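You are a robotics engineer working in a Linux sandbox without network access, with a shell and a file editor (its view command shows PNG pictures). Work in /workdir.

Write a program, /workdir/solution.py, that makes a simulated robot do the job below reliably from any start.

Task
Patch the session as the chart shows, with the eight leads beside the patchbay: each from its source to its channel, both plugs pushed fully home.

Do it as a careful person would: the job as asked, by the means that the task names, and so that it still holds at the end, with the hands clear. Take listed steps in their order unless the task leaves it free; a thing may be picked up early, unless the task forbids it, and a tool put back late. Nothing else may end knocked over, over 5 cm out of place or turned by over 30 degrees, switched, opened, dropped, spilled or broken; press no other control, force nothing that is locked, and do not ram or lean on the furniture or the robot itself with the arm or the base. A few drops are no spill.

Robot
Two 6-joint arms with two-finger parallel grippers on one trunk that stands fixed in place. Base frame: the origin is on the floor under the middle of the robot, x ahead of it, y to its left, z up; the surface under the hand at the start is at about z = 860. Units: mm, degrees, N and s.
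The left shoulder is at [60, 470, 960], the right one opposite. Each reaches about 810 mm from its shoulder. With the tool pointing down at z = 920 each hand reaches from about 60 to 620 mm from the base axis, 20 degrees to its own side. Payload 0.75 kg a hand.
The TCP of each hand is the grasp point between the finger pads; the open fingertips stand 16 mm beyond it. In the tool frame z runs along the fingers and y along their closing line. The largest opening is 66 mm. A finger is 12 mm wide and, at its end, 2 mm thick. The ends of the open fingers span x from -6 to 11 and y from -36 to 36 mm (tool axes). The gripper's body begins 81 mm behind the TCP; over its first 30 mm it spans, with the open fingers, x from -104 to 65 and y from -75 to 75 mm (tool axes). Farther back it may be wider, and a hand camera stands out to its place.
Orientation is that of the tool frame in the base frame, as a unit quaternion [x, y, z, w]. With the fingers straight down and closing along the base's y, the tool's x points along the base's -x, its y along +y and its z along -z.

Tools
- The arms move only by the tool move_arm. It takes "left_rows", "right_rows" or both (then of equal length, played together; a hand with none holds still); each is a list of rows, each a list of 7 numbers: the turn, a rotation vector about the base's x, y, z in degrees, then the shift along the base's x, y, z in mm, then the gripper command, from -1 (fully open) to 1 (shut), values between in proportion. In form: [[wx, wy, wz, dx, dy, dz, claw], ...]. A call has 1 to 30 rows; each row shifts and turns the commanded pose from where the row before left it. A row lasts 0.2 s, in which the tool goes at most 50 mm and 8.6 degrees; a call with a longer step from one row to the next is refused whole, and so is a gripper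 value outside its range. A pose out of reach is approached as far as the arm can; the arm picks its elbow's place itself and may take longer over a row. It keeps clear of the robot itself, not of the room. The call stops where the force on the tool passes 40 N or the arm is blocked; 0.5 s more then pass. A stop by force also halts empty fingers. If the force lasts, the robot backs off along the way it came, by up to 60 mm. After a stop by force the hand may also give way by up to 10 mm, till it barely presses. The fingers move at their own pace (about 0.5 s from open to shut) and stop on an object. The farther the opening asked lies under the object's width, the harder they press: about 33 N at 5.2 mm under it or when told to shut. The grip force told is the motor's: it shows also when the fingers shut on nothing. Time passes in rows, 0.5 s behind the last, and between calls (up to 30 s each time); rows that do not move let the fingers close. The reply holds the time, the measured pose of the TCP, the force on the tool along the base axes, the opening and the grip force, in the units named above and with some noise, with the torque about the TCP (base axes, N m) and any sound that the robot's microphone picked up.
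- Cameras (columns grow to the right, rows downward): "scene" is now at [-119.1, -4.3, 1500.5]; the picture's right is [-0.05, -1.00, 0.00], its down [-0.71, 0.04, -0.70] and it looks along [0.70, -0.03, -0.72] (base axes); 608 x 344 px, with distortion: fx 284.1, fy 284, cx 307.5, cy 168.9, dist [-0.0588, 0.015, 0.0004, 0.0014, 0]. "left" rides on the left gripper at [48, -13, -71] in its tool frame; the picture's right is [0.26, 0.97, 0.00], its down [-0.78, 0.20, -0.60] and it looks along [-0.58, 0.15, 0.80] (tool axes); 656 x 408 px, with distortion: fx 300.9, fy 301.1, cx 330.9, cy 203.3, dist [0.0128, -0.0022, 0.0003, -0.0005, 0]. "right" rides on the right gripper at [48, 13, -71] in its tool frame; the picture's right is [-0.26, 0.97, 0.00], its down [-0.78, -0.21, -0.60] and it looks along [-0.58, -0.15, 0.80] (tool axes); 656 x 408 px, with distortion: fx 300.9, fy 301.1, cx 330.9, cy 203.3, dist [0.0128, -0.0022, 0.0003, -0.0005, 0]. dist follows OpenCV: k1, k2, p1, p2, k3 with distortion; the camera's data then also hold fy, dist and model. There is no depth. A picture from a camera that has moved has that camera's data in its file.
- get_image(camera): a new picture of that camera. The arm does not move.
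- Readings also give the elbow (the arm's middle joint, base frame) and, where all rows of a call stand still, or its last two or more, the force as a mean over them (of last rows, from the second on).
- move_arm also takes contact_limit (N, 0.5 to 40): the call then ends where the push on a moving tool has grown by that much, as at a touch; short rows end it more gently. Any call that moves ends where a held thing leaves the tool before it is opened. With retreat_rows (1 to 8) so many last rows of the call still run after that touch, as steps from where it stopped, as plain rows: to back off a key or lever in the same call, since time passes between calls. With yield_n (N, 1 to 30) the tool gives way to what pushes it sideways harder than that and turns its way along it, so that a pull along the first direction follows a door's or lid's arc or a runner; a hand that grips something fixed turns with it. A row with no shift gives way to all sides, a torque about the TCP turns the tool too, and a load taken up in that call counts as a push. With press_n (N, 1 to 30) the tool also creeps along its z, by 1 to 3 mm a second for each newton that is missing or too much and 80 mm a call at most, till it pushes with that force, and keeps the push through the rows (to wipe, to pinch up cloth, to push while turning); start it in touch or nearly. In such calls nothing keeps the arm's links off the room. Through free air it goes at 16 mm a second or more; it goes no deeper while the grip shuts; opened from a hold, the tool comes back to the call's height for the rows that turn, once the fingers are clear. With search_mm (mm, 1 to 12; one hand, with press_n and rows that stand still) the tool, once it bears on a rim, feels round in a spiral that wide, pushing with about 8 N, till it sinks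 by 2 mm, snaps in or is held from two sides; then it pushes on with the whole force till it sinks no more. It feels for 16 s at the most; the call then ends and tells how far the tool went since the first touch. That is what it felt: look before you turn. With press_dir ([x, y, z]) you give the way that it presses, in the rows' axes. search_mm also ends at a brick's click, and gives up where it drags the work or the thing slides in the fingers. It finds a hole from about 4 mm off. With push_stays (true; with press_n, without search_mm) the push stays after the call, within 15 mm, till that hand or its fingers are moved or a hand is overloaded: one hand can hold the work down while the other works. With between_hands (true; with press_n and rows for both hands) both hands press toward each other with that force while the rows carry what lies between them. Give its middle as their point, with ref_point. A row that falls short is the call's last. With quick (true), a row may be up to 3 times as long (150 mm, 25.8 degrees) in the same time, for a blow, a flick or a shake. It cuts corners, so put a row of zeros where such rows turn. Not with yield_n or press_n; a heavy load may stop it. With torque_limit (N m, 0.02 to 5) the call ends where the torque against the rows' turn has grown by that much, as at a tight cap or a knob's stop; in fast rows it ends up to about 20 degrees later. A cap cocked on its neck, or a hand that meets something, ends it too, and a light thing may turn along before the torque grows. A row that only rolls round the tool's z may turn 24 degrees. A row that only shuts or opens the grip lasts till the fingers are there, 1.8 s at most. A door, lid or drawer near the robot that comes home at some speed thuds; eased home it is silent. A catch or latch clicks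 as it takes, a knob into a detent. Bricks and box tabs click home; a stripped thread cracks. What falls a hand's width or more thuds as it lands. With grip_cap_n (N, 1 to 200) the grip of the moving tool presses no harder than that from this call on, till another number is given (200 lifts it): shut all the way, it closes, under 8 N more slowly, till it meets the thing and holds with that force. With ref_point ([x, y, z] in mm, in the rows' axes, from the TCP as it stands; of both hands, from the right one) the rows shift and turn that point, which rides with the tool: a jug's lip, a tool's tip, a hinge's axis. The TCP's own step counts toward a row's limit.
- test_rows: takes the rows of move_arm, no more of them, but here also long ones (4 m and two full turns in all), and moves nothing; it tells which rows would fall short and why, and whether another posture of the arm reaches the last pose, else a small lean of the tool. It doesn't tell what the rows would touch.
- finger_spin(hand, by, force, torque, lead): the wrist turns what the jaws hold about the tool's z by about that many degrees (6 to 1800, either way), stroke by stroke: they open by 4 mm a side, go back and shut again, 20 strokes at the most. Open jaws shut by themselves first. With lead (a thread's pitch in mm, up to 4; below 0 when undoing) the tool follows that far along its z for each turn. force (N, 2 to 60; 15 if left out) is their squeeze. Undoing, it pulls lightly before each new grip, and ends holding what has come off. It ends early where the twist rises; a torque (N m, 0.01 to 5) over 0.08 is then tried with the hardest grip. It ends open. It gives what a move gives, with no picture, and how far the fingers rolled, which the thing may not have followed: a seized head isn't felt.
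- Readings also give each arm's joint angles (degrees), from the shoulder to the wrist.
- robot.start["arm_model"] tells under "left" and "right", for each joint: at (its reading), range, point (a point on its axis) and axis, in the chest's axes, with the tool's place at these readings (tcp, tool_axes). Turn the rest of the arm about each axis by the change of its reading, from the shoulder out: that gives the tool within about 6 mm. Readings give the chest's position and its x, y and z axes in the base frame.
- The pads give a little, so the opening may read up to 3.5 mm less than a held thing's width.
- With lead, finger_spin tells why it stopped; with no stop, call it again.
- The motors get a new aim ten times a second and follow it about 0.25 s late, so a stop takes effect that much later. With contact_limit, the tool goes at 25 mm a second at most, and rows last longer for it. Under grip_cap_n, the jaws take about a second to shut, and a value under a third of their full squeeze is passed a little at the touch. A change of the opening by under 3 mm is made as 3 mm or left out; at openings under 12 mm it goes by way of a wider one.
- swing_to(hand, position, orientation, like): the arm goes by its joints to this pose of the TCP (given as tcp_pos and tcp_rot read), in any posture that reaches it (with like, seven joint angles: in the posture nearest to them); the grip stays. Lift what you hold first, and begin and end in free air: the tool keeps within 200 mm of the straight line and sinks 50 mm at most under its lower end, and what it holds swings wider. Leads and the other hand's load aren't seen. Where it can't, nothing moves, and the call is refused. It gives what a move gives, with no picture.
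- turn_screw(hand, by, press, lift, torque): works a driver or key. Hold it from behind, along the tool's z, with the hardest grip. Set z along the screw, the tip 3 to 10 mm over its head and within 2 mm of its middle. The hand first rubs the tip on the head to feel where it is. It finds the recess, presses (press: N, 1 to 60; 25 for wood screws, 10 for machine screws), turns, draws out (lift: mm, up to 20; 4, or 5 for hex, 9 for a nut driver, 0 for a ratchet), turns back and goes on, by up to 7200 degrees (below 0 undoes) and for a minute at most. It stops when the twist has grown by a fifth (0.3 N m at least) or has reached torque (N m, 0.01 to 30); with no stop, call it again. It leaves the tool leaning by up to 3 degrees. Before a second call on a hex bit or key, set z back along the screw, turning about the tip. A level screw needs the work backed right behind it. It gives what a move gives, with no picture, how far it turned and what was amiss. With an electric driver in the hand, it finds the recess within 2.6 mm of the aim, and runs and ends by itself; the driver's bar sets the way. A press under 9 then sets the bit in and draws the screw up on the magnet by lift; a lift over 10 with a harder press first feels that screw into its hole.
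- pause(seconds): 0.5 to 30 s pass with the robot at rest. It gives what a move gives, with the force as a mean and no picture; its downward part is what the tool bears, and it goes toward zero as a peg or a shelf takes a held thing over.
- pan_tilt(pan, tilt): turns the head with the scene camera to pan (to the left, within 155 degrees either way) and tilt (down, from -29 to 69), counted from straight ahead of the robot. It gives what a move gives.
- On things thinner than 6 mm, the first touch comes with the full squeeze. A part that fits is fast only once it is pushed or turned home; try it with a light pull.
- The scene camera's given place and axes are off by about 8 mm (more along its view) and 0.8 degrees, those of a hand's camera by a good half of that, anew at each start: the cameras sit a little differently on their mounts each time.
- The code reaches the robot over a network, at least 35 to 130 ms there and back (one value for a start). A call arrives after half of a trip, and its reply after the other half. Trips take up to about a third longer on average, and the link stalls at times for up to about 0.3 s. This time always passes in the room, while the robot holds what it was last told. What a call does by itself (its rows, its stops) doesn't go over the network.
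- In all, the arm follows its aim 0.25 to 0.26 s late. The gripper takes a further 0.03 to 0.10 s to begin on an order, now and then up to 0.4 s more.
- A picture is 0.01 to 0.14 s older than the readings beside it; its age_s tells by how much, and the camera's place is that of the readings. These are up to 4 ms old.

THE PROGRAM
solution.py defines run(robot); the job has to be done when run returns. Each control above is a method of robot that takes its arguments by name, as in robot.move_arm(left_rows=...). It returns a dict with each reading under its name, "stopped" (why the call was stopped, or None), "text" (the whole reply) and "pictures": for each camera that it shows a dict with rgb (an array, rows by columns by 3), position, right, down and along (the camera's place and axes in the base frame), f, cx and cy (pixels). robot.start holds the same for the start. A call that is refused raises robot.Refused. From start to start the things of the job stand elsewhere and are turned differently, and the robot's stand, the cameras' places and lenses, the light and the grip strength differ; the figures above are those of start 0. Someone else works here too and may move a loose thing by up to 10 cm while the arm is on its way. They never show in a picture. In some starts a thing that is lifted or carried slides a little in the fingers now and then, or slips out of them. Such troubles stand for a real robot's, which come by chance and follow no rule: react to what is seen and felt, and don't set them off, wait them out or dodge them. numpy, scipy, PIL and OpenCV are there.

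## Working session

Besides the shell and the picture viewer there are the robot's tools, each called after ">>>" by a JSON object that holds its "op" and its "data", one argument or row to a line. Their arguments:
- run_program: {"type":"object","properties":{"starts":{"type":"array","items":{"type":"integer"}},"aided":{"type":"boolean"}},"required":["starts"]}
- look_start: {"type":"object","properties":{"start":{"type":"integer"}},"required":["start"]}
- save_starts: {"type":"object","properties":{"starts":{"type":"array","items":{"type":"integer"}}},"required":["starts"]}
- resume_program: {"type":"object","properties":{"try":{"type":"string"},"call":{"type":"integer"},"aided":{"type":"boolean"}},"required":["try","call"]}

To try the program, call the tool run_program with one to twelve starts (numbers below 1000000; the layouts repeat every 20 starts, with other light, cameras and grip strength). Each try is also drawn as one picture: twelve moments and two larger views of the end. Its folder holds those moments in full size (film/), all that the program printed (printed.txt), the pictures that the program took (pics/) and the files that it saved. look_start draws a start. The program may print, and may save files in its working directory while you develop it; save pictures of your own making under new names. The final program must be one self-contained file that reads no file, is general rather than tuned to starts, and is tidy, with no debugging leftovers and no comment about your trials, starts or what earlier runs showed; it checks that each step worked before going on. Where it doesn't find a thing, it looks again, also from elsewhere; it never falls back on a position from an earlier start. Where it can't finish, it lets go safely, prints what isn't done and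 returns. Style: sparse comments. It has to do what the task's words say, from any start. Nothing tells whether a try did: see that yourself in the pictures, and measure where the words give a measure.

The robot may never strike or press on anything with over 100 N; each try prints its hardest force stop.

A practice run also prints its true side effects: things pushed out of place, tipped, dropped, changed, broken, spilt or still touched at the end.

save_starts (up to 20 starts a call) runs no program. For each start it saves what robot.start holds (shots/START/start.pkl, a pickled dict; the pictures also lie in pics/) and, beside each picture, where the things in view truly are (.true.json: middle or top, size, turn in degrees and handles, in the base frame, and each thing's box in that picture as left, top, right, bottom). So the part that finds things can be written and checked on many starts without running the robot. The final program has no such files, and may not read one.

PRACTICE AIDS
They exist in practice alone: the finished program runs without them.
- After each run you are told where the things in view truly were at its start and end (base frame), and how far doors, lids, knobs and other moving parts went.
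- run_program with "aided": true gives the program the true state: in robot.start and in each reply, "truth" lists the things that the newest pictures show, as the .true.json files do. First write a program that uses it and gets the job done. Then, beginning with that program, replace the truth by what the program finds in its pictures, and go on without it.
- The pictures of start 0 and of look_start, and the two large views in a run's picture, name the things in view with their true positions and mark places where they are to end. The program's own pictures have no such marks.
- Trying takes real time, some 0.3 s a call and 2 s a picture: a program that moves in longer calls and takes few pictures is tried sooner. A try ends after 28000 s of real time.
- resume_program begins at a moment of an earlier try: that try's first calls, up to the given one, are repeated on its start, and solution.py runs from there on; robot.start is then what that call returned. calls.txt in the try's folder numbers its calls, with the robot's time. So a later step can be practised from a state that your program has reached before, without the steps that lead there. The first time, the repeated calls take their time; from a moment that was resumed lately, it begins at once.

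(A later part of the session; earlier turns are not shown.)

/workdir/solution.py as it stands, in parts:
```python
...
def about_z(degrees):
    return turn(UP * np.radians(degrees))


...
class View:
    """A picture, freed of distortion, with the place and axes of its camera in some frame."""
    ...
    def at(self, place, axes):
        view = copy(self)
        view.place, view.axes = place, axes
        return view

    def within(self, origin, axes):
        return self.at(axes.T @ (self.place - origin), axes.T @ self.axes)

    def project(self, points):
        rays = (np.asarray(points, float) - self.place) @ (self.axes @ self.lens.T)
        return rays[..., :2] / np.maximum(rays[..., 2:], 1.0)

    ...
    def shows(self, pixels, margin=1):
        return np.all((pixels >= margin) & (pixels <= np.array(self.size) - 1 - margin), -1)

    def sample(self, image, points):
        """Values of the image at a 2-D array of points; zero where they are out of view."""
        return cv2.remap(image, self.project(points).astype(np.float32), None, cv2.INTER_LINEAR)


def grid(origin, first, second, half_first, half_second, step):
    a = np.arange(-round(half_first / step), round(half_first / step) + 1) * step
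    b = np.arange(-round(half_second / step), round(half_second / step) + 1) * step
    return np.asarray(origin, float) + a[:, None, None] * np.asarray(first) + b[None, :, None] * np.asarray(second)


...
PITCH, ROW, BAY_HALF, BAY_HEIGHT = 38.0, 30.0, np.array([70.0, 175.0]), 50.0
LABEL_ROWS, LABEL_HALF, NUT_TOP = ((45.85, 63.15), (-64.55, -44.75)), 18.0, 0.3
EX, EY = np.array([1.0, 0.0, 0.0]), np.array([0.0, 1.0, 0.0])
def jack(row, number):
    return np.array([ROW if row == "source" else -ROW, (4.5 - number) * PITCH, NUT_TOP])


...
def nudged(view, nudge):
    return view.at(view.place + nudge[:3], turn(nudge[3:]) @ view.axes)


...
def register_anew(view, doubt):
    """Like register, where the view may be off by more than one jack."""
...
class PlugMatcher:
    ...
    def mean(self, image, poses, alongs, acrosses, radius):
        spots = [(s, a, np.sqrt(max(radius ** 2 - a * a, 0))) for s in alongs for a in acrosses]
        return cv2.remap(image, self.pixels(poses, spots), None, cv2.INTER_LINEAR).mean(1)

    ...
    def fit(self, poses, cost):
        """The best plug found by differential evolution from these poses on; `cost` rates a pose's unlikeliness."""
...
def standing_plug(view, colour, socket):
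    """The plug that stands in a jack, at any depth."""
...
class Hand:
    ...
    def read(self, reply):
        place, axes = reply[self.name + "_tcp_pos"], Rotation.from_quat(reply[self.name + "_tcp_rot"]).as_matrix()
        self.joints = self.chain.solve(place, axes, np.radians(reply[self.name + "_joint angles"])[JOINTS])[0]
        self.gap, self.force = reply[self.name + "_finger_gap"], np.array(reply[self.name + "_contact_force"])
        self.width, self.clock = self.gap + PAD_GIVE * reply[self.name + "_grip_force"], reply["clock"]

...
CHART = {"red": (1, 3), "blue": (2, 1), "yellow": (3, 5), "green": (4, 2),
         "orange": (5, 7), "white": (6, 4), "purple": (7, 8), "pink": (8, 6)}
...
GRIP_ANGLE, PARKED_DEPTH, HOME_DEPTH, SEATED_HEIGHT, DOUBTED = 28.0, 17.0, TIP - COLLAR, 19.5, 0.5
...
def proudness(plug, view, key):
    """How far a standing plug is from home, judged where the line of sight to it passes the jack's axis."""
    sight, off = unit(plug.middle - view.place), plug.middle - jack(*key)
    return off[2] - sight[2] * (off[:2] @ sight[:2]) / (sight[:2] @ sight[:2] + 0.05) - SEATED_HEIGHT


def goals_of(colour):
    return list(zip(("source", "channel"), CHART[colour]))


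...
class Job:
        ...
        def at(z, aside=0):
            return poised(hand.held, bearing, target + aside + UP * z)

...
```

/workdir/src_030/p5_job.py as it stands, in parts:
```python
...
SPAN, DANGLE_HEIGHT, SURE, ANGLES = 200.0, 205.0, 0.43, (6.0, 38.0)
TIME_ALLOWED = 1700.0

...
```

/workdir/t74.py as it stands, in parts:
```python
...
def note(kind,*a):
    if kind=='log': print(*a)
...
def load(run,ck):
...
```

View /tmp/b118.png

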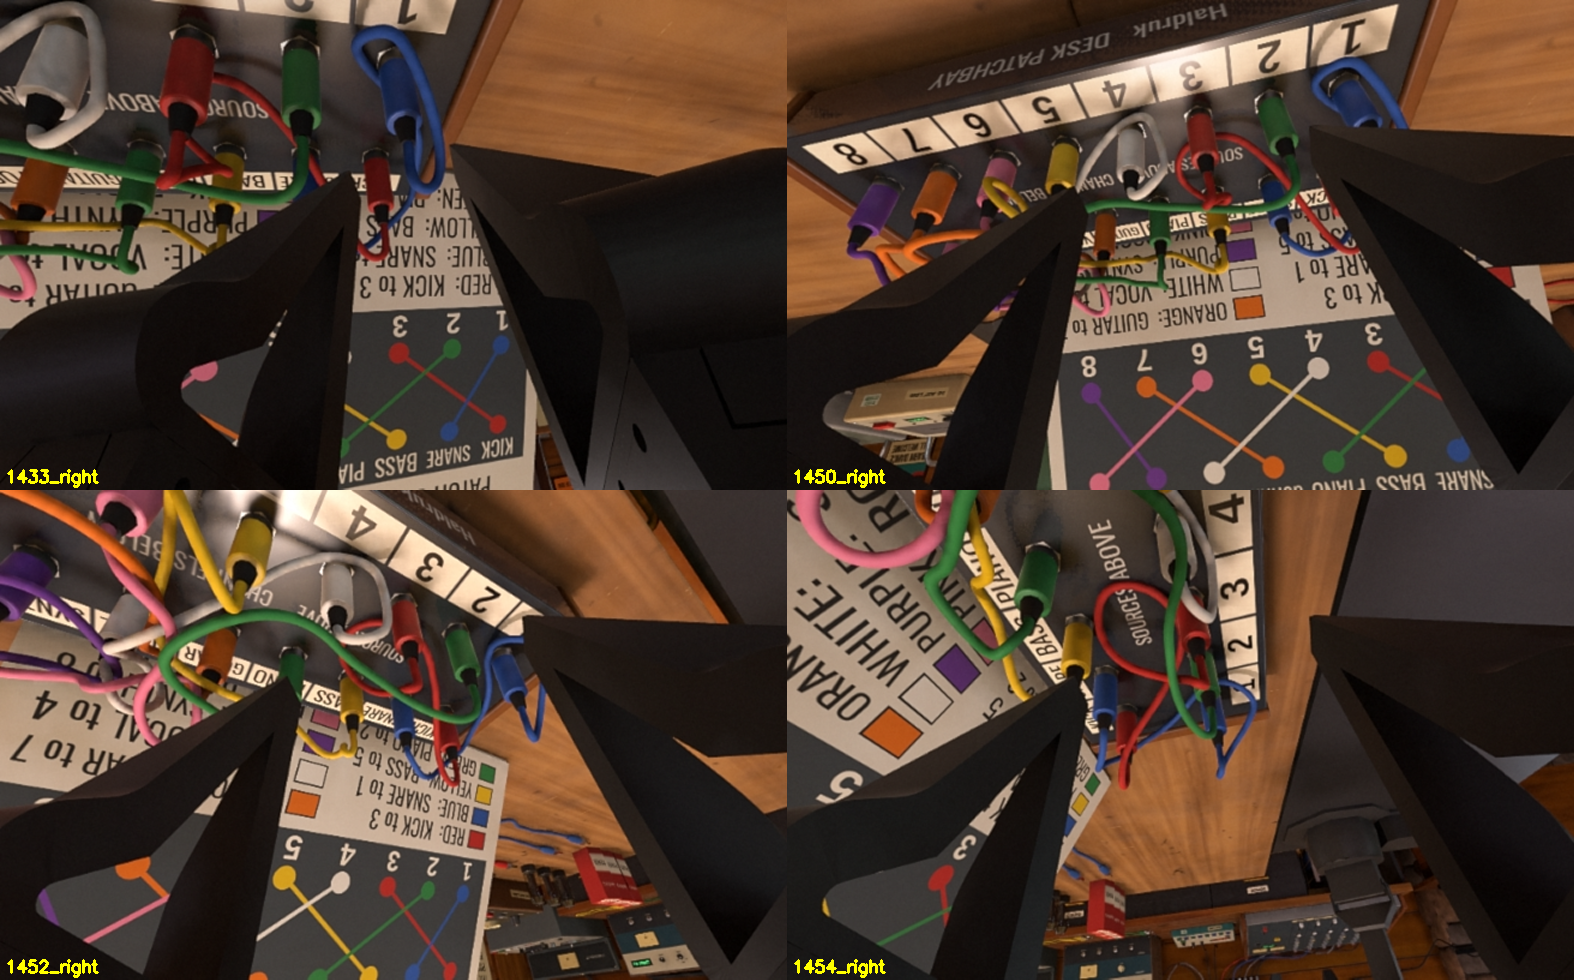

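View /tmp/c118.png

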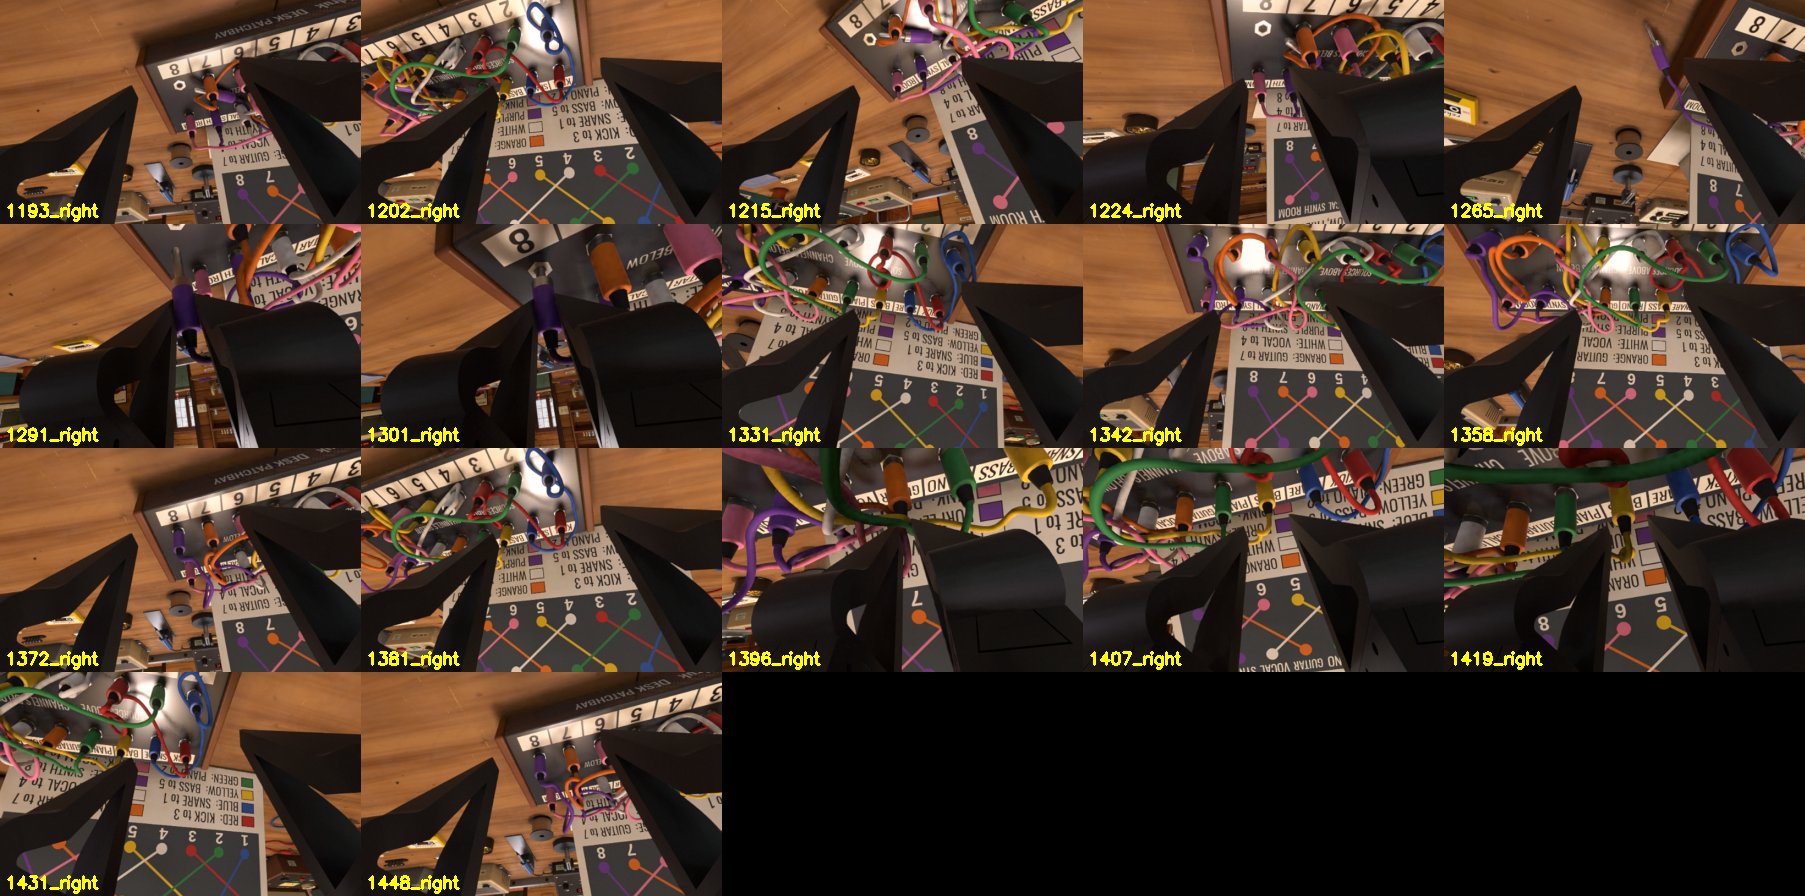

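```bash
cd /workdir; ls t7*.py t6*.py; grep -l "standing_plug" t*.py | tail -8; cat t74.py | head -60; cat t73.py | head -40; grep -n -A14 "^def proudness" solution.py; grep -n -A28 "    def look(self" solution.py
```

```text
t6.py
t60.py
t61.py
t62.py
t63.py
t64.py
t65.py
t66.py
t7.py
t70.py
t71.py
t72.py
t73.py
t74.py
t75.py
t76.py
t28.py
t72.py
t73.py
import sys,pickle,glob
exec(''.join(open(f).read() for f in sorted(glob.glob('/workdir/src/p*.py'))))
np.set_printoptions(precision=1, suppress=True, linewidth=220)
def note(kind,*a):
    if kind=='log': print(*a)
class R: pass
def load(run,ck):
    r=R(); r.start=pickle.load(open(f'runs/{run}/start.pkl','rb')); job=Job(r)
    def full(x):
        if isinstance(x,tuple) and x and isinstance(x[0],str) and x[0]=='Plug': return Plug(*x[1:])
        if isinstance(x,dict): return {k:full(v) for k,v in x.items()}
        if isinstance(x,list): return [full(v) for v in x]
        return x
    state=full(pickle.load(open(f'runs/{run}/{ck}.pkl','rb'))[1])
    for k,h in job.hands.items(): h.__dict__.update({a:b for a,b in state['hands'][k].items() if a not in('robot','chain','mount')})
    job.__dict__.update({a:b for a,b in state.items() if a not in('robot','hands')}); return job
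job=load('029_start109','ck_1235'); job.setbacks=1
plug=Plug(np.array([106,-143,-43.]),about_z(-125)@EX,.56); job.loose['pink']=[plug]
print('old',job.grasp(job.hands[-1],plug))
job.shifted=about_z(-8),about_z(4)@(np.array([392.9,-138.9,910])-[429.5,-106.2,910])
print('new',job.grasp(job.hands[-1],plug))
job=load('029_start103','ck_1334')
for key in JACKS:
    s=jack(*key); hand=min((job.hands[x] for x in job.reach[key]),key=lambda h:np.linalg.norm(h.shoulder()-s)); out=[]
    for b in hand.inward(s)+np.array([-45,0,45]):
        p,A=hand.within_reach(s-upright(b,18)@[-10,0,120],upright(b,18)); out.append((round(p[2]),round(job.clearance(p,A,66)),round(np.degrees(np.arccos(-A[2,2])))))
    print(key,hand.name,out)
import sys; from t70 import *
cv2.setNumThreads(1)
run,colour,row,num,a,b=sys.argv[1:7]; key=(row,int(num)); g=N; J=g['jack'](*key); R=views(run); out=[]
for n,r in R.items():
    if not int(a)<=n<=int(b) or np.linalg.norm(r['place']-J)>230: continue
    v=view(g,run,r)
    if not v.shows(v.project(np.array([J,J+[0,0,45]])),8).all(): continue
    p=g['standing_plug'](v,colour,J); s=g['unit'](p.middle-v.place); off=p.middle-J
    h=off[2]-s[2]*(off[:2]@s[:2])/(s[:2]@s[:2]+0.05)-19.5
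    if p.quality>0.17: out.append(f"{n}:b{g['heading'](v.place-J):.0f} e{np.degrees(np.arcsin(-s[2])):.0f} h{h:.1f} q{p.quality:.2f}")
print(run,colour,key,' | '.join(out))
957:def proudness(plug, view, key):
958-    """How far a standing plug is from home, judged where the line of sight to it passes the jack's axis."""
959-    sight, off = unit(plug.middle - view.place), plug.middle - jack(*key)
960-    return off[2] - sight[2] * (off[:2] @ sight[:2]) / (sight[:2] @ sight[:2] + 0.05) - SEATED_HEIGHT
961-
962-
963-def goals_of(colour):
964-    return list(zip(("source", "channel"), CHART[colour]))
965-
966-
967-def winding(way):
968-    """By how many degrees a cord winds round the hand while its plugs, one after the other, go from jack to jack."""
969-    (first, one), (second, other) = way
970-    return sum(abs(wrap(heading(jack(*fixed) - jack(*end)) - heading(jack(*fixed) - jack(*start))))
971-               for start, end, fixed in ((first, one, second), (second, other, one)))
865:    def look(self, anew=False):
866-        """A new view in the patchbay's frame, corrected by the panel where it shows. The patchbay may have been jogged."""
867-        view = self.snap()
868-        _, frame, offsets = self.frame()
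869-        jacobian = self.chain.forward(self.joints + offsets)[2]
870-        shifts, turns = frame.T @ jacobian[:3], frame.T @ jacobian[3:]
871-        by_joint = np.vstack([shifts + np.cross(turns.T, view.place - self.pose()[0]).T, turns])
872-        by_state = np.c_[np.vstack([-frame.T, np.zeros((3, 3))]), -np.r_[np.cross(UP, view.place), UP], by_joint, by_joint]
873-        state, prior, self.marks = self.state, self.doubt, 0
874-        for jog, needed in ((0.02, 3), (1.0, 10)):
875-            loosened = prior + np.diag(np.r_[6, 6, 0, 0.025, np.zeros(12)] * jog) ** 2
876-            doubt = by_state @ loosened @ by_state.T + np.diag([0.01] * 3 + [1e-6] * 3)
877-            reach = float(np.clip(round(3 * np.sqrt(np.diag(doubt) @ [1, 1, 0, 2e4, 2e4, 0])), 5, 16))
878-            fit = register_anew(view, doubt) if anew else register(view, doubt, np.zeros(6), reach)
879-            if fit and fit[2] >= max(needed, 1.5 * self.marks + 2, min(fit[3] / 3, 7) * (reach > 10)):
880-                nudge, left, self.marks, missed = fit
881-                gain = loosened @ by_state.T @ np.linalg.inv(doubt)
882-                self.state, self.doubt = state + gain @ nudge, loosened - gain @ (doubt - left) @ gain.T
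883-                if self.marks > 0.4 * missed:
884-                    break
885-        return self.camera(view)
886-
887-
888-CHART = {"red": (1, 3), "blue": (2, 1), "yellow": (3, 5), "green": (4, 2),
889-         "orange": (5, 7), "white": (6, 4), "purple": (7, 8), "pink": (8, 6)}
890-JACKS = list(product(("source", "channel"), range(1, 9)))
891-# Where a plug's middle lies in the tool's frame when the fingers hold its body, or bear on it from behind.
892-PAD, BEYOND = np.array([5.5, 0.0, 9.0]), np.array([16.8, 0.0, 28.8])
893-FINGERTIP = np.array([5.5, 0.0, 16.0])
--
1095:    def look(self, hand):
1096-        view = hand.look()
1097-        if hand.marks < 6 and self.bay_has_moved():
1098-            raise Trouble("the patchbay has moved")
1099-        return view
1100-
1101-    def set_out(self):
1102-        """Finds the patchbay, sets each hand's readings right by it, and looks for the leads."""
1103-        for hand in self.hands.values():
1104-            hand.rise(150)
1105-            hand.go((hand.shoulder() + about_z(-15 * hand.side) @ [210, 0, 150], upright(180)), gap=OPEN)
1106-        for pan in (25, -25, 0, 0):
1107-            bay = find_bay(self.scene())
1108-            if bay[2] > 0.28:
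1109-                break
1110-            self.robot.pan_tilt(pan=pan, tilt=48)
1111-        else:
1112-            raise Trouble("the patchbay is not to be seen")
1113-        origin, yaw, _ = self.first_bay = self.first_bay or bay
1114-        self.shifted = about_z(bay[1] - yaw), about_z(-yaw) @ (bay[0] - origin)
1115-        self.loose = {colour: [] for colour in CHART}
1116-        for hand in self.hands.values():
1117-            hand.expect_bay(*bay[:2])
1118-            self.calibrate(hand)
1119-            self.look_over(hand)
1120-        for colour in CHART:
1121-            self.sides.setdefault(colour, -400 if sum(np.sign(list(self.sides.values()))) > 0 else 400)
1122-        for key in JACKS:
1123-            self.reach[key] = {side for side, hand in self.hands.items()
```

```bash
cd /workdir && cat t70.py; grep -n -A48 "^class View" solution.py; grep -n -A45 "^def register(" solution.py; grep -n -A22 "^def register_anew" solution.py; grep -n -A8 "^def jack" solution.py; cat runs/030_start118/pics/1446_right.json; grep -n -A16 "def snap\|def camera" solution.py
```

```text
import sys,pickle,numpy as np,cv2
def lib(d):
    g={'note':lambda *a:None}; exec(''.join(open(f'/workdir/{d}/{f}').read() for f in ['p0_head.py','p1_bay.py','p2_kin.py','p3_see.py']),g); return g
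O,N=lib('src_027'),lib('src')
def views(run,kind='look'): return {int(r['file'][3:7]):r for r in pickle.load(open(f'/workdir/runs/{run}/recs.pkl','rb')) if r['kind']==kind}
def view(g,run,r): return g['View'](dict(r['pic'],rgb=cv2.imread(f"/workdir/runs/{run}/{r['file']}")[...,::-1].copy()),r['white']).at(r['place'],r['axes'])
def show(P): return [(p.middle.round().astype(int).tolist(),round(p.quality,2)) for p in P]
if __name__=='__main__':
    run,colour=sys.argv[1:3]; R=views(run); ims=[]
    for n in [n for n in R if int(sys.argv[3])<=n<=int(sys.argv[4])]:
        out=[]
        for g in (O,N)[int(len(sys.argv)>5):]:
            v=view(g,run,R[n]); out.append(show(g['loose_plugs'](v,colour,np.r_[R[n]['pose'][0][:2],-43],230))[:3])
        print(n,R[n]['pose'][0].round().astype(int),*out)
        L=N['likeness'](v,colour); ims.append(np.hstack([v.rgb[...,::-1],np.dstack([L*255]*3).astype(np.uint8)]))
    cv2.imwrite('/workdir/v/a.png',cv2.resize(np.vstack([np.hstack(ims[0:2]),np.hstack(ims[3:5])]),None,fx=.5,fy=.5,interpolation=cv2.INTER_AREA))
40:class View:
41-    """A picture, freed of distortion, with the place and axes of its camera in some frame."""
42-
43-    def __init__(self, picture, white=(0.0, 0.0)):
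44-        self.lens = np.array([[picture["f"], 0, picture["cx"]], [0, picture.get("fy", picture["f"]), picture["cy"]], [0, 0, 1]])
45-        self.size = picture["rgb"].shape[1::-1]
46-        maps = cv2.initUndistortRectifyMap(self.lens, np.array(picture.get("dist", np.zeros(5)), float), None,
47-                                           self.lens, self.size, cv2.CV_32FC1)
48-        self.rgb = cv2.remap(picture["rgb"], *maps, cv2.INTER_CUBIC, borderMode=cv2.BORDER_REPLICATE)
49-        self.logs = np.log(cv2.GaussianBlur(self.rgb.astype(np.float32), (0, 0), 0.6) + 8)
50-        self.white = np.float32(white)
51-        self.chroma = self.logs[..., [0, 2]] - self.logs[..., [1]] - self.white
52-        self.place = np.array(picture["position"], float)
53-        self.axes = Rotation.from_matrix(np.array([picture["right"], picture["down"], picture["along"]], float).T).as_matrix()
54-
55-    def at(self, place, axes):
56-        view = copy(self)
57-        view.place, view.axes = place, axes
58-        return view
59-
60-    def within(self, origin, axes):
61-        return self.at(axes.T @ (self.place - origin), axes.T @ self.axes)
62-
63-    def project(self, points):
64-        rays = (np.asarray(points, float) - self.place) @ (self.axes @ self.lens.T)
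65-        return rays[..., :2] / np.maximum(rays[..., 2:], 1.0)
66-
67-    def ray(self, pixel):
68-        return unit(self.axes @ np.linalg.solve(self.lens, [*pixel, 1.0]))
69-
70-    def shows(self, pixels, margin=1):
71-        return np.all((pixels >= margin) & (pixels <= np.array(self.size) - 1 - margin), -1)
72-
73-    def sample(self, image, points):
74-        """Values of the image at a 2-D array of points; zero where they are out of view."""
75-        return cv2.remap(image, self.project(points).astype(np.float32), None, cv2.INTER_LINEAR)
76-
77-
78-def grid(origin, first, second, half_first, half_second, step):
79-    a = np.arange(-round(half_first / step), round(half_first / step) + 1) * step
80-    b = np.arange(-round(half_second / step), round(half_second / step) + 1) * step
81-    return np.asarray(origin, float) + a[:, None, None] * np.asarray(first) + b[None, :, None] * np.asarray(second)
82-
83-
84-def peak(score):
85-    """Row and column of the highest value, to a fraction of a cell."""
86-    i, j = np.unravel_index(np.argmax(score), score.shape)
87-    place = [float(i), float(j)]
88-    for axis, (line, k) in enumerate(((score[:, j], i), (score[i], j))):
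171:def register(view, doubt, nudge, reach):
172-    """Fits the nudge that puts the panel's marks on a view. Returns it, its covariance, marks found and missed."""
173-    grey, weight = view.rgb.astype(np.float32).mean(2), np.linalg.cholesky(np.linalg.inv(doubt)).T
174-    maps = match_marks(nudged(view, nudge), grey, reach, 1.0)
175-    if len(maps) < 3:
176-        return None
177-    votes = sum(cv2.dilate(np.clip(score, 0, 1) ** 3, np.ones((3, 3))) for _, score in maps)
178-    nudge = nudge - np.r_[peak(cv2.GaussianBlur(votes, (0, 0), 1.5))[0] - round(reach), 0, 0, 0, 0]
179-    for span, step in ((min(reach, 7.0), 0.5), (3.0, 0.5), (1.5, 0.25)):
180-        moved, points, pixels = nudged(view, nudge), [], []
181-        maps = match_marks(moved, grey, span, step)
182-        for point, score in maps:
183-            place, quality = peak(score)
184-            offset = place * step - span
185-            if quality > 0.68 and np.abs(offset).max() < span - step:
186-                points.append(point)
187-                pixels.append(moved.project(point + np.r_[offset, 0]))
188-        if len(points) < 3:
189-            return None
190-
191-        def errors(x):
192-            miss = (nudged(view, x).project(points) - pixels) / 0.8
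193-            size = np.linalg.norm(miss, axis=1, keepdims=True) + 1e-9
194-            return np.r_[(miss * np.sqrt(4 * np.log1p(size ** 2 / 4)) / size).ravel(), weight @ x]
195-
196-        fit = least_squares(errors, nudge, x_scale=np.sqrt(np.diag(doubt)), max_nfev=30)
197-        nudge = fit.x
198-    found = int((np.linalg.norm(nudged(view, nudge).project(points) - pixels, axis=1) < 2.0).sum())
199-    if found < 3 or np.sum((weight @ nudge) ** 2) > 16 + 2 * found:
200-        return None
201-    return nudge, np.linalg.inv(fit.jac.T @ fit.jac), found, len(maps) - found
202-
203-
204-def register_anew(view, doubt):
205-    """Like register, where the view may be off by more than one jack."""
206-    def best(fits):
207-        return max(filter(None, fits), key=lambda fit: fit[2] - 0.5 * fit[3], default=None)
208-
209-    fit = None
210-    for nudge in [np.zeros(6), *np.random.default_rng(0).multivariate_normal(np.zeros(6), 1.5 * doubt, 80)]:
211-        fit = best([fit, register(view, doubt, nudge, 16.0)])
212-        if fit and fit[2] >= 25:
213-            break
214-    if fit is None or fit[2] < 18:
215-        return None
216-    return best(register(view, doubt, fit[0] + np.r_[EY * PITCH * k, 0, 0, 0], 7.0) for k in (0, -1, 1))
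204:def register_anew(view, doubt):
205-    """Like register, where the view may be off by more than one jack."""
206-    def best(fits):
207-        return max(filter(None, fits), key=lambda fit: fit[2] - 0.5 * fit[3], default=None)
208-
209-    fit = None
210-    for nudge in [np.zeros(6), *np.random.default_rng(0).multivariate_normal(np.zeros(6), 1.5 * doubt, 80)]:
211-        fit = best([fit, register(view, doubt, nudge, 16.0)])
212-        if fit and fit[2] >= 25:
213-            break
214-    if fit is None or fit[2] < 18:
215-        return None
216-    return best(register(view, doubt, fit[0] + np.r_[EY * PITCH * k, 0, 0, 0], 7.0) for k in (0, -1, 1))
217-
218-
219-JOINTS = [0, 1, 3, 4, 5, 6]
220-
221-
222-class Chain:
223-    """Kinematics of one arm, in the base frame."""
224-
225-    def __init__(self, model, chest, chest_axes):
226-        frame = np.array(chest_axes, float).T
100:def jack(row, number):
101-    return np.array([ROW if row == "source" else -ROW, (4.5 - number) * PITCH, NUT_TOP])
102-
103-
104-def panel_drawing(points, soft):
105-    """Brightness of the panel at these points, with edges blurred over `soft` mm."""
106-    x, y = points[..., 0], points[..., 1]
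107-
108-    def inside(depth):
{"position": [179.6, -252.0, 1077.7], "right": [0.2269, 0.9697, 0.0911], "down": [0.6911, -0.2262, 0.6865], "along": [0.6863, -0.0928, -0.7214], "f": 300.9, "cx": 330.9, "cy": 203.3, "fy": 301.1, "dist": [0.0128, -0.0022, 0.0003, -0.0005, 0], "model": "radial", "age_s": 0.015}853:    def camera(self, view):
854-        place, axes = self.pose()
855-        return view.at(place + axes @ (self.mount.place + self.mount_shift), axes @ self.mount.axes)
856-
857:    def snap(self):
858-        reply = self.robot.get_image(camera=self.name)
859-        self.heard += str(reply.get("heard") or "")
860-        view = View(reply["pictures"][self.name], self.white)
861-        axes = view.axes @ self.mount.axes.T
862-        self.joints = self.chain.solve(view.place - axes @ self.mount.place, axes, self.joints)[0]
863-        return self.camera(view)
864-
865-    def look(self, anew=False):
866-        """A new view in the patchbay's frame, corrected by the panel where it shows. The patchbay may have been jogged."""
867-        view = self.snap()
868-        _, frame, offsets = self.frame()
869-        jacobian = self.chain.forward(self.joints + offsets)[2]
870-        shifts, turns = frame.T @ jacobian[:3], frame.T @ jacobian[3:]
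871-        by_joint = np.vstack([shifts + np.cross(turns.T, view.place - self.pose()[0]).T, turns])
872-        by_state = np.c_[np.vstack([-frame.T, np.zeros((3, 3))]), -np.r_[np.cross(UP, view.place), UP], by_joint, by_joint]
873-        state, prior, self.marks = self.state, self.doubt, 0
```

```bash
cd /workdir && grep -n "white" solution.py | head -20; grep -n "^ROW\|^PITCH\|NUT_TOP =\|NUT_TOP," solution.py | head -3; cat > t77.py <<'EOF'
import sys,json,glob,numpy as np,cv2
cv2.setNumThreads(1)
exec(open('/workdir/solution.py').read())
T={104:[(340,181),(340,143),(339,105),(339,67),(338,29),(280,182),(280,144),(279,106),(278,30),(277,-46)],
   116:[(365,132),(366,94),(367,56),(368,18),(369,-20),(305,131),(306,93),(307,55),(309,-21),(311,-98)],
   118:[(354,-80),(357,-118),(360,-156),(363,-194),(366,-232),(294,-85),(297,-123),(300,-161),(306,-236),(312,-312)],
   119:[(397,25),(394,-13),(391,-50),(388,-88),(385,-126),(337,30),(334,-8),(331,-46),(325,-121),(319,-197)]}
K=[('source',n) for n in range(1,6)]+[('channel',n) for n in (1,2,3,5,7)]
s=int(sys.argv[1]); first=int(sys.argv[2])
A=np.array([jack(*k)[:2] for k in K]); B=np.array(T[s],float); a=A-A.mean(0); b=B-B.mean(0)
yaw=np.degrees(np.arctan2((a[:,0]*b[:,1]-a[:,1]*b[:,0]).sum(),(a*b).sum())); Rz=about_z(yaw)
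o=np.r_[B.mean(0)-Rz[:2,:2]@A.mean(0),916-SEATED_HEIGHT-NUT_TOP]
print(s,'truth vs charted jacks, worst miss',np.linalg.norm(A@Rz[:2,:2].T+o[:2]-B,axis=1).max().round(1))
H={}
for f in sorted(glob.glob(f'runs/030_start{s}/pics/*.json'),key=lambda f:int(f.split('/')[-1].split('_')[0])):
    n=f.split('/')[-1][:-5]
    if int(n.split('_')[0])<first or 'scene' in n: continue
    pic=dict(json.load(open(f)),rgb=cv2.imread(f[:-4]+'png')[...,::-1].copy())
    v=View(pic).within(o,Rz); fit=register_anew(v,np.diag([10,10,8,.05,.05,.05])**2)
    if not fit: continue
    v=nudged(v,fit[0]); 
    pts=grid([-ROW-25,0,0],EY,EX,140,5,2); c=v.sample(v.chroma,pts).reshape(-1,2); l=v.sample(v.logs,pts).reshape(-1,3)[:,1]
    m=(l>np.percentile(l,70)); 
    v=View(pic,np.median(c[m],0)*float(sys.argv[3])).at(v.place,v.axes)
    for col in CHART:
        for key in goals_of(col):
            J=jack(*key)
            if np.linalg.norm(v.place-J)>250 or not v.shows(v.project(np.array([J,J+[0,0,45]])),8).all(): continue
            p=standing_plug(v,col,J)
            if p.quality>0.25: H.setdefault((col,key),[]).append((round(float(proudness(p,v,key)),1),round(float(p.quality),2)))
for col in CHART:
    for key in goals_of(col):
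        h=H.get((col,key),[]); print(s,col,key,'median',np.median([x[0] for x in h]).round(1) if h else None,h[-7:])
EOF
(timeout 400 python3 t77.py 104 1286 0.6 > /tmp/o104 2>&1 & timeout 400 python3 t77.py 116 1440 0.6 > /tmp/o116 2>&1 & timeout 400 python3 t77.py 118 1400 0.6 > /tmp/o118 2>&1 & timeout 400 python3 t77.py 119 1112 0.6 > /tmp/o119 2>&1 & wait); cat /tmp/o104 /tmp/o116 /tmp/o118 /tmp/o119
```

```text
43:    def __init__(self, picture, white=(0.0, 0.0)):
50:        self.white = np.float32(white)
51:        self.chroma = self.logs[..., [0, 2]] - self.logs[..., [1]] - self.white
298:def white_of(view):
305:# Log ratios red/green and blue/green of each lead's colour, less those of white.
307:         "blue": (-0.35, 0.58), "purple": (0.41, 0.7), "pink": (0.52, 0.16), "white": (0.0, 0.0)}
320:    """How much each pixel looks like this lead in a light so bright that the picture clips. Plain white counts beside such pixels."""
322:    darkest, shade = np.argmin(tint), tint + np.insert(view.white, 1, 0)
333:    if colour == "white":
399:        if self.colour != "white":
433:        shaft = 0 if self.colour == "white" else self.mean(self.like, best, (28, 34, 40, 46), (-1, 1), SHAFT_RADIUS)
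537:            counts = view.shows(view.project(points)) & (radius > 9 if colour == "white" else along <= 6)
606:        self.mount_shift, self.white, self.aim = np.zeros(3), np.array([0.09, -0.1]), self.joints
860:        view = View(reply["pictures"][self.name], self.white)
889:         "orange": (5, 7), "white": (6, 4), "purple": (7, 8), "pink": (8, 6)}
1149:                hand.white = hand.white + white_of(view)
95:PITCH, ROW, BAY_HALF, BAY_HEIGHT = 38.0, 30.0, np.array([70.0, 175.0]), 50.0
96:LABEL_ROWS, LABEL_HALF, NUT_TOP = ((45.85, 63.15), (-64.55, -44.75)), 18.0, 0.3
104 truth vs charted jacks, worst miss 0.4
104 red ('source', 1) median -0.4 [(-0.2, 0.46), (-0.7, 0.45)]
104 red ('channel', 3) median -0.2 [(-0.2, 0.32), (-0.7, 0.28), (0.2, 0.36)]
104 blue ('source', 2) median None []
104 blue ('channel', 1) median 0.3 [(0.4, 0.32), (-0.2, 0.45), (0.3, 0.43)]
104 yellow ('source', 3) median 0.8 [(0.9, 0.45), (0.7, 0.29)]
104 yellow ('channel', 5) median 0.2 [(0.2, 0.39), (0.0, 0.39), (0.4, 0.42)]
104 green ('source', 4) median 0.4 [(0.3, 0.32), (0.5, 0.32)]
104 green ('channel', 2) median 0.4 [(-0.4, 0.26), (0.4, 0.28), (2.8, 0.27), (-0.8, 0.33), (0.7, 0.29)]
104 orange ('source', 5) median 0.0 [(-0.0, 0.36)]
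104 orange ('channel', 7) median 0.0 [(-0.2, 0.37), (0.2, 0.39), (-0.0, 0.4)]
104 white ('source', 6) median 0.0 [(0.0, 0.31)]
104 white ('channel', 4) median 0.2 [(0.1, 0.39), (0.2, 0.38), (0.4, 0.34)]
104 purple ('source', 7) median None []
104 purple ('channel', 8) median None []
104 pink ('source', 8) median None []
104 pink ('channel', 6) median -0.3 [(-0.3, 0.41)]
116 truth vs charted jacks, worst miss 0.7
116 red ('source', 1) median None []
116 red ('channel', 3) median 2.7 [(2.7, 0.39)]
116 blue ('source', 2) median None []
116 blue ('channel', 1) median None []
116 yellow ('source', 3) median None []
116 yellow ('channel', 5) median -0.1 [(-0.1, 0.39)]
116 green ('source', 4) median 0.2 [(0.2, 0.33)]
116 green ('channel', 2) median -1.1 [(-1.1, 0.36)]
116 orange ('source', 5) median None []
116 orange ('channel', 7) median 0.0 [(-0.0, 0.46)]
116 white ('source', 6) median -0.4 [(-0.4, 0.27)]
116 white ('channel', 4) median -0.1 [(0.1, 0.37), (-0.3, 0.36)]
116 purple ('source', 7) median None []
116 purple ('channel', 8) median -0.1 [(-0.1, 0.46)]
116 pink ('source', 8) median None []
116 pink ('channel', 6) median 2.8 [(2.8, 0.33)]
118 truth vs charted jacks, worst miss 0.5
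118 red ('source', 1) median None []
118 red ('channel', 3) median 0.3 [(0.5, 0.37), (0.1, 0.37)]
118 blue ('source', 2) median None []
118 blue ('channel', 1) median -0.4 [(-0.4, 0.28)]
118 yellow ('source', 3) median 2.9 [(2.9, 0.34)]
118 yellow ('channel', 5) median -0.2 [(-0.3, 0.4), (0.3, 0.44), (-0.2, 0.36)]
118 green ('source', 4) median None []
118 green ('channel', 2) median -0.5 [(-0.5, 0.41)]
118 orange ('source', 5) median None []
118 orange ('channel', 7) median 0.6 [(0.2, 0.42), (0.9, 0.43)]
118 white ('source', 6) median None []
118 white ('channel', 4) median 0.4 [(0.3, 0.32), (0.6, 0.34)]
118 purple ('source', 7) median None []
118 purple ('channel', 8) median 0.1 [(0.1, 0.36)]
118 pink ('source', 8) median None []
118 pink ('channel', 6) median 0.8 [(1.7, 0.29), (0.0, 0.26)]
119 truth vs charted jacks, worst miss 0.5
119 red ('source', 1) median None []
119 red ('channel', 3) median 0.5 [(0.5, 0.41)]
119 blue ('source', 2) median None []
119 blue ('channel', 1) median None []
119 yellow ('source', 3) median None []
119 yellow ('channel', 5) median 0.2 [(0.2, 0.37)]
119 green ('source', 4) median None []
119 green ('channel', 2) median None []
119 orange ('source', 5) median None []
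119 orange ('channel', 7) median 0.1 [(0.1, 0.33)]
119 white ('source', 6) median None []
119 white ('channel', 4) median 0.4 [(0.4, 0.33)]
119 purple ('source', 7) median None []
119 purple ('channel', 8) median 0.1 [(0.1, 0.35)]
119 pink ('source', 8) median None []
119 pink ('channel', 6) median None []
```

```bash
cd /workdir && sed -i 's/^TIME_ALLOWED = 1700.0/TIME_ALLOWED = 4000.0/' src/p5_job.py && python3 mk.py && diff solution.py runs/030_start104/solution.py; cat > /tmp/crop.py <<'EOF'
import cv2,numpy as np
P='/workdir/runs/030_start'
C=[('116','1448_right',(1172-787)/1.2,200/1.2),('116','1469_right',(1180-787)/1.2,(630-490)/1.2),('116','1450_right',460/1.2,(700-490)/1.2),
   ('118','1448_right',(1320-787)/1.2,(735-490)/1.2),('118','1448_right',(1200-787)/1.2,(760-490)/1.2),('118','1446_right',395/1.2,(700-490)/1.2)]
ims=[]
for s,n,x,y in C:
    im=cv2.imread(f'{P}{s}/pics/{n}.png'); x,y=int(x),int(y)
    c=cv2.resize(im[y-45:y+45,x-70:x+70],None,fx=4,fy=4,interpolation=cv2.INTER_CUBIC)
    c=(255*(c/255.)**0.7).astype(np.uint8); cv2.putText(c,s+' '+n,(5,350),0,.6,(0,255,255),2); ims.append(c)
cv2.imwrite('/tmp/crop.png',np.vstack([np.hstack(ims[:3]),np.hstack(ims[3:])]))
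EOF
python3 /tmp/crop.py; grep -n "#\|\"\"\"" solution.py | grep -i "start\b\|trial\|run \|earlier\|practice\|debug\|tried" ; grep -c "#" solution.py
```

```text
896c896
< TIME_ALLOWED = 4000.0
---
> TIME_ALLOWED = 1700.0
1009:    """The order of the leads, given by their distances to the left: inner ones first, unless free jacks would run out."""
4
```

View /tmp/crop.png

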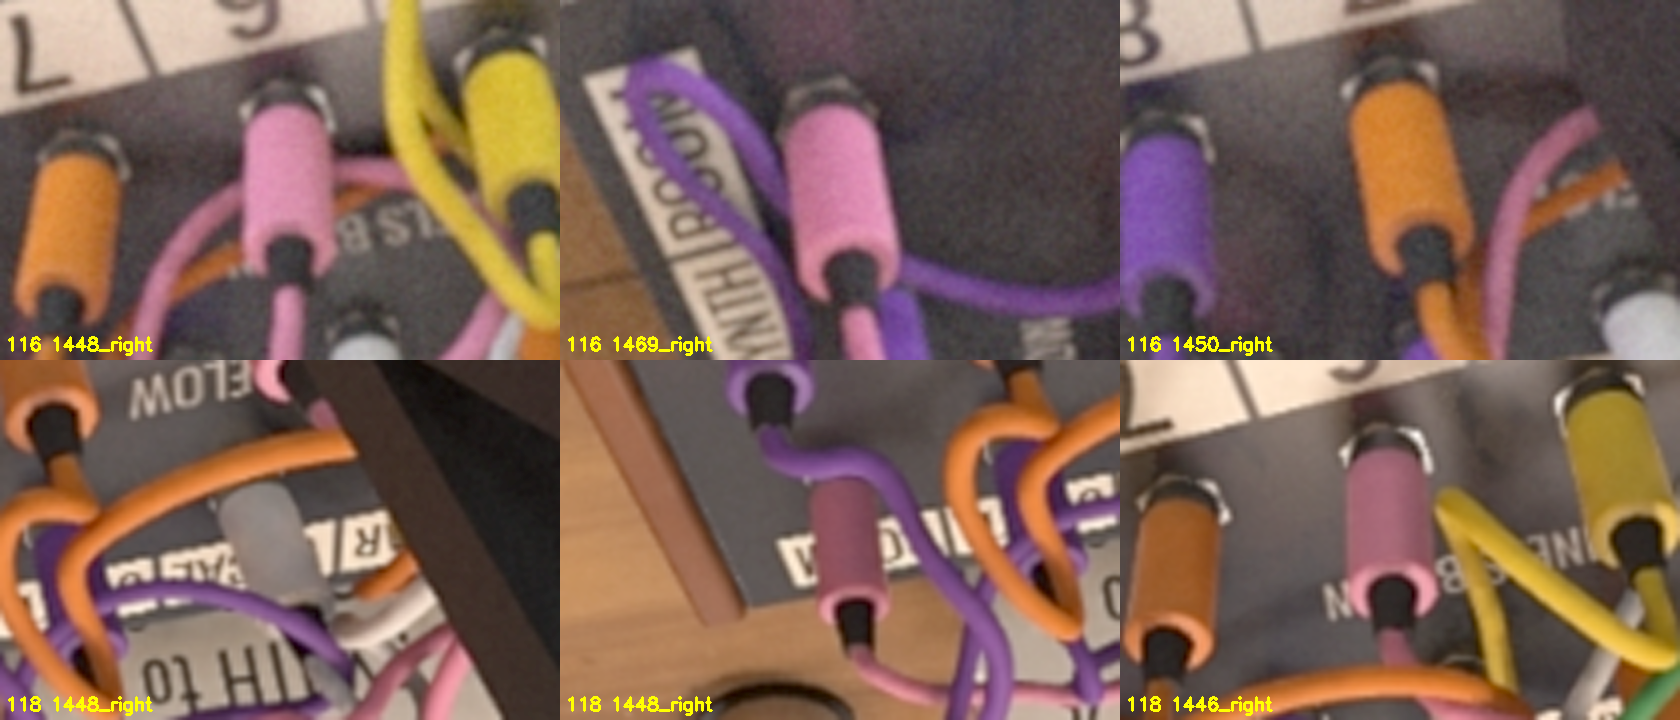

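```bash
cd /workdir && mkdir -p /tmp/iso && cp solution.py /tmp/iso/ && cd /tmp/iso && python3 -c "import solution; print(solution.run, solution.TIME_ALLOWED)" && grep -c "note(\|#DEV\|open(\|imread\|pickle\|truth" solution.py
```

```text
<function run at 0x7fdbb6998a40> 4000.0
0
```

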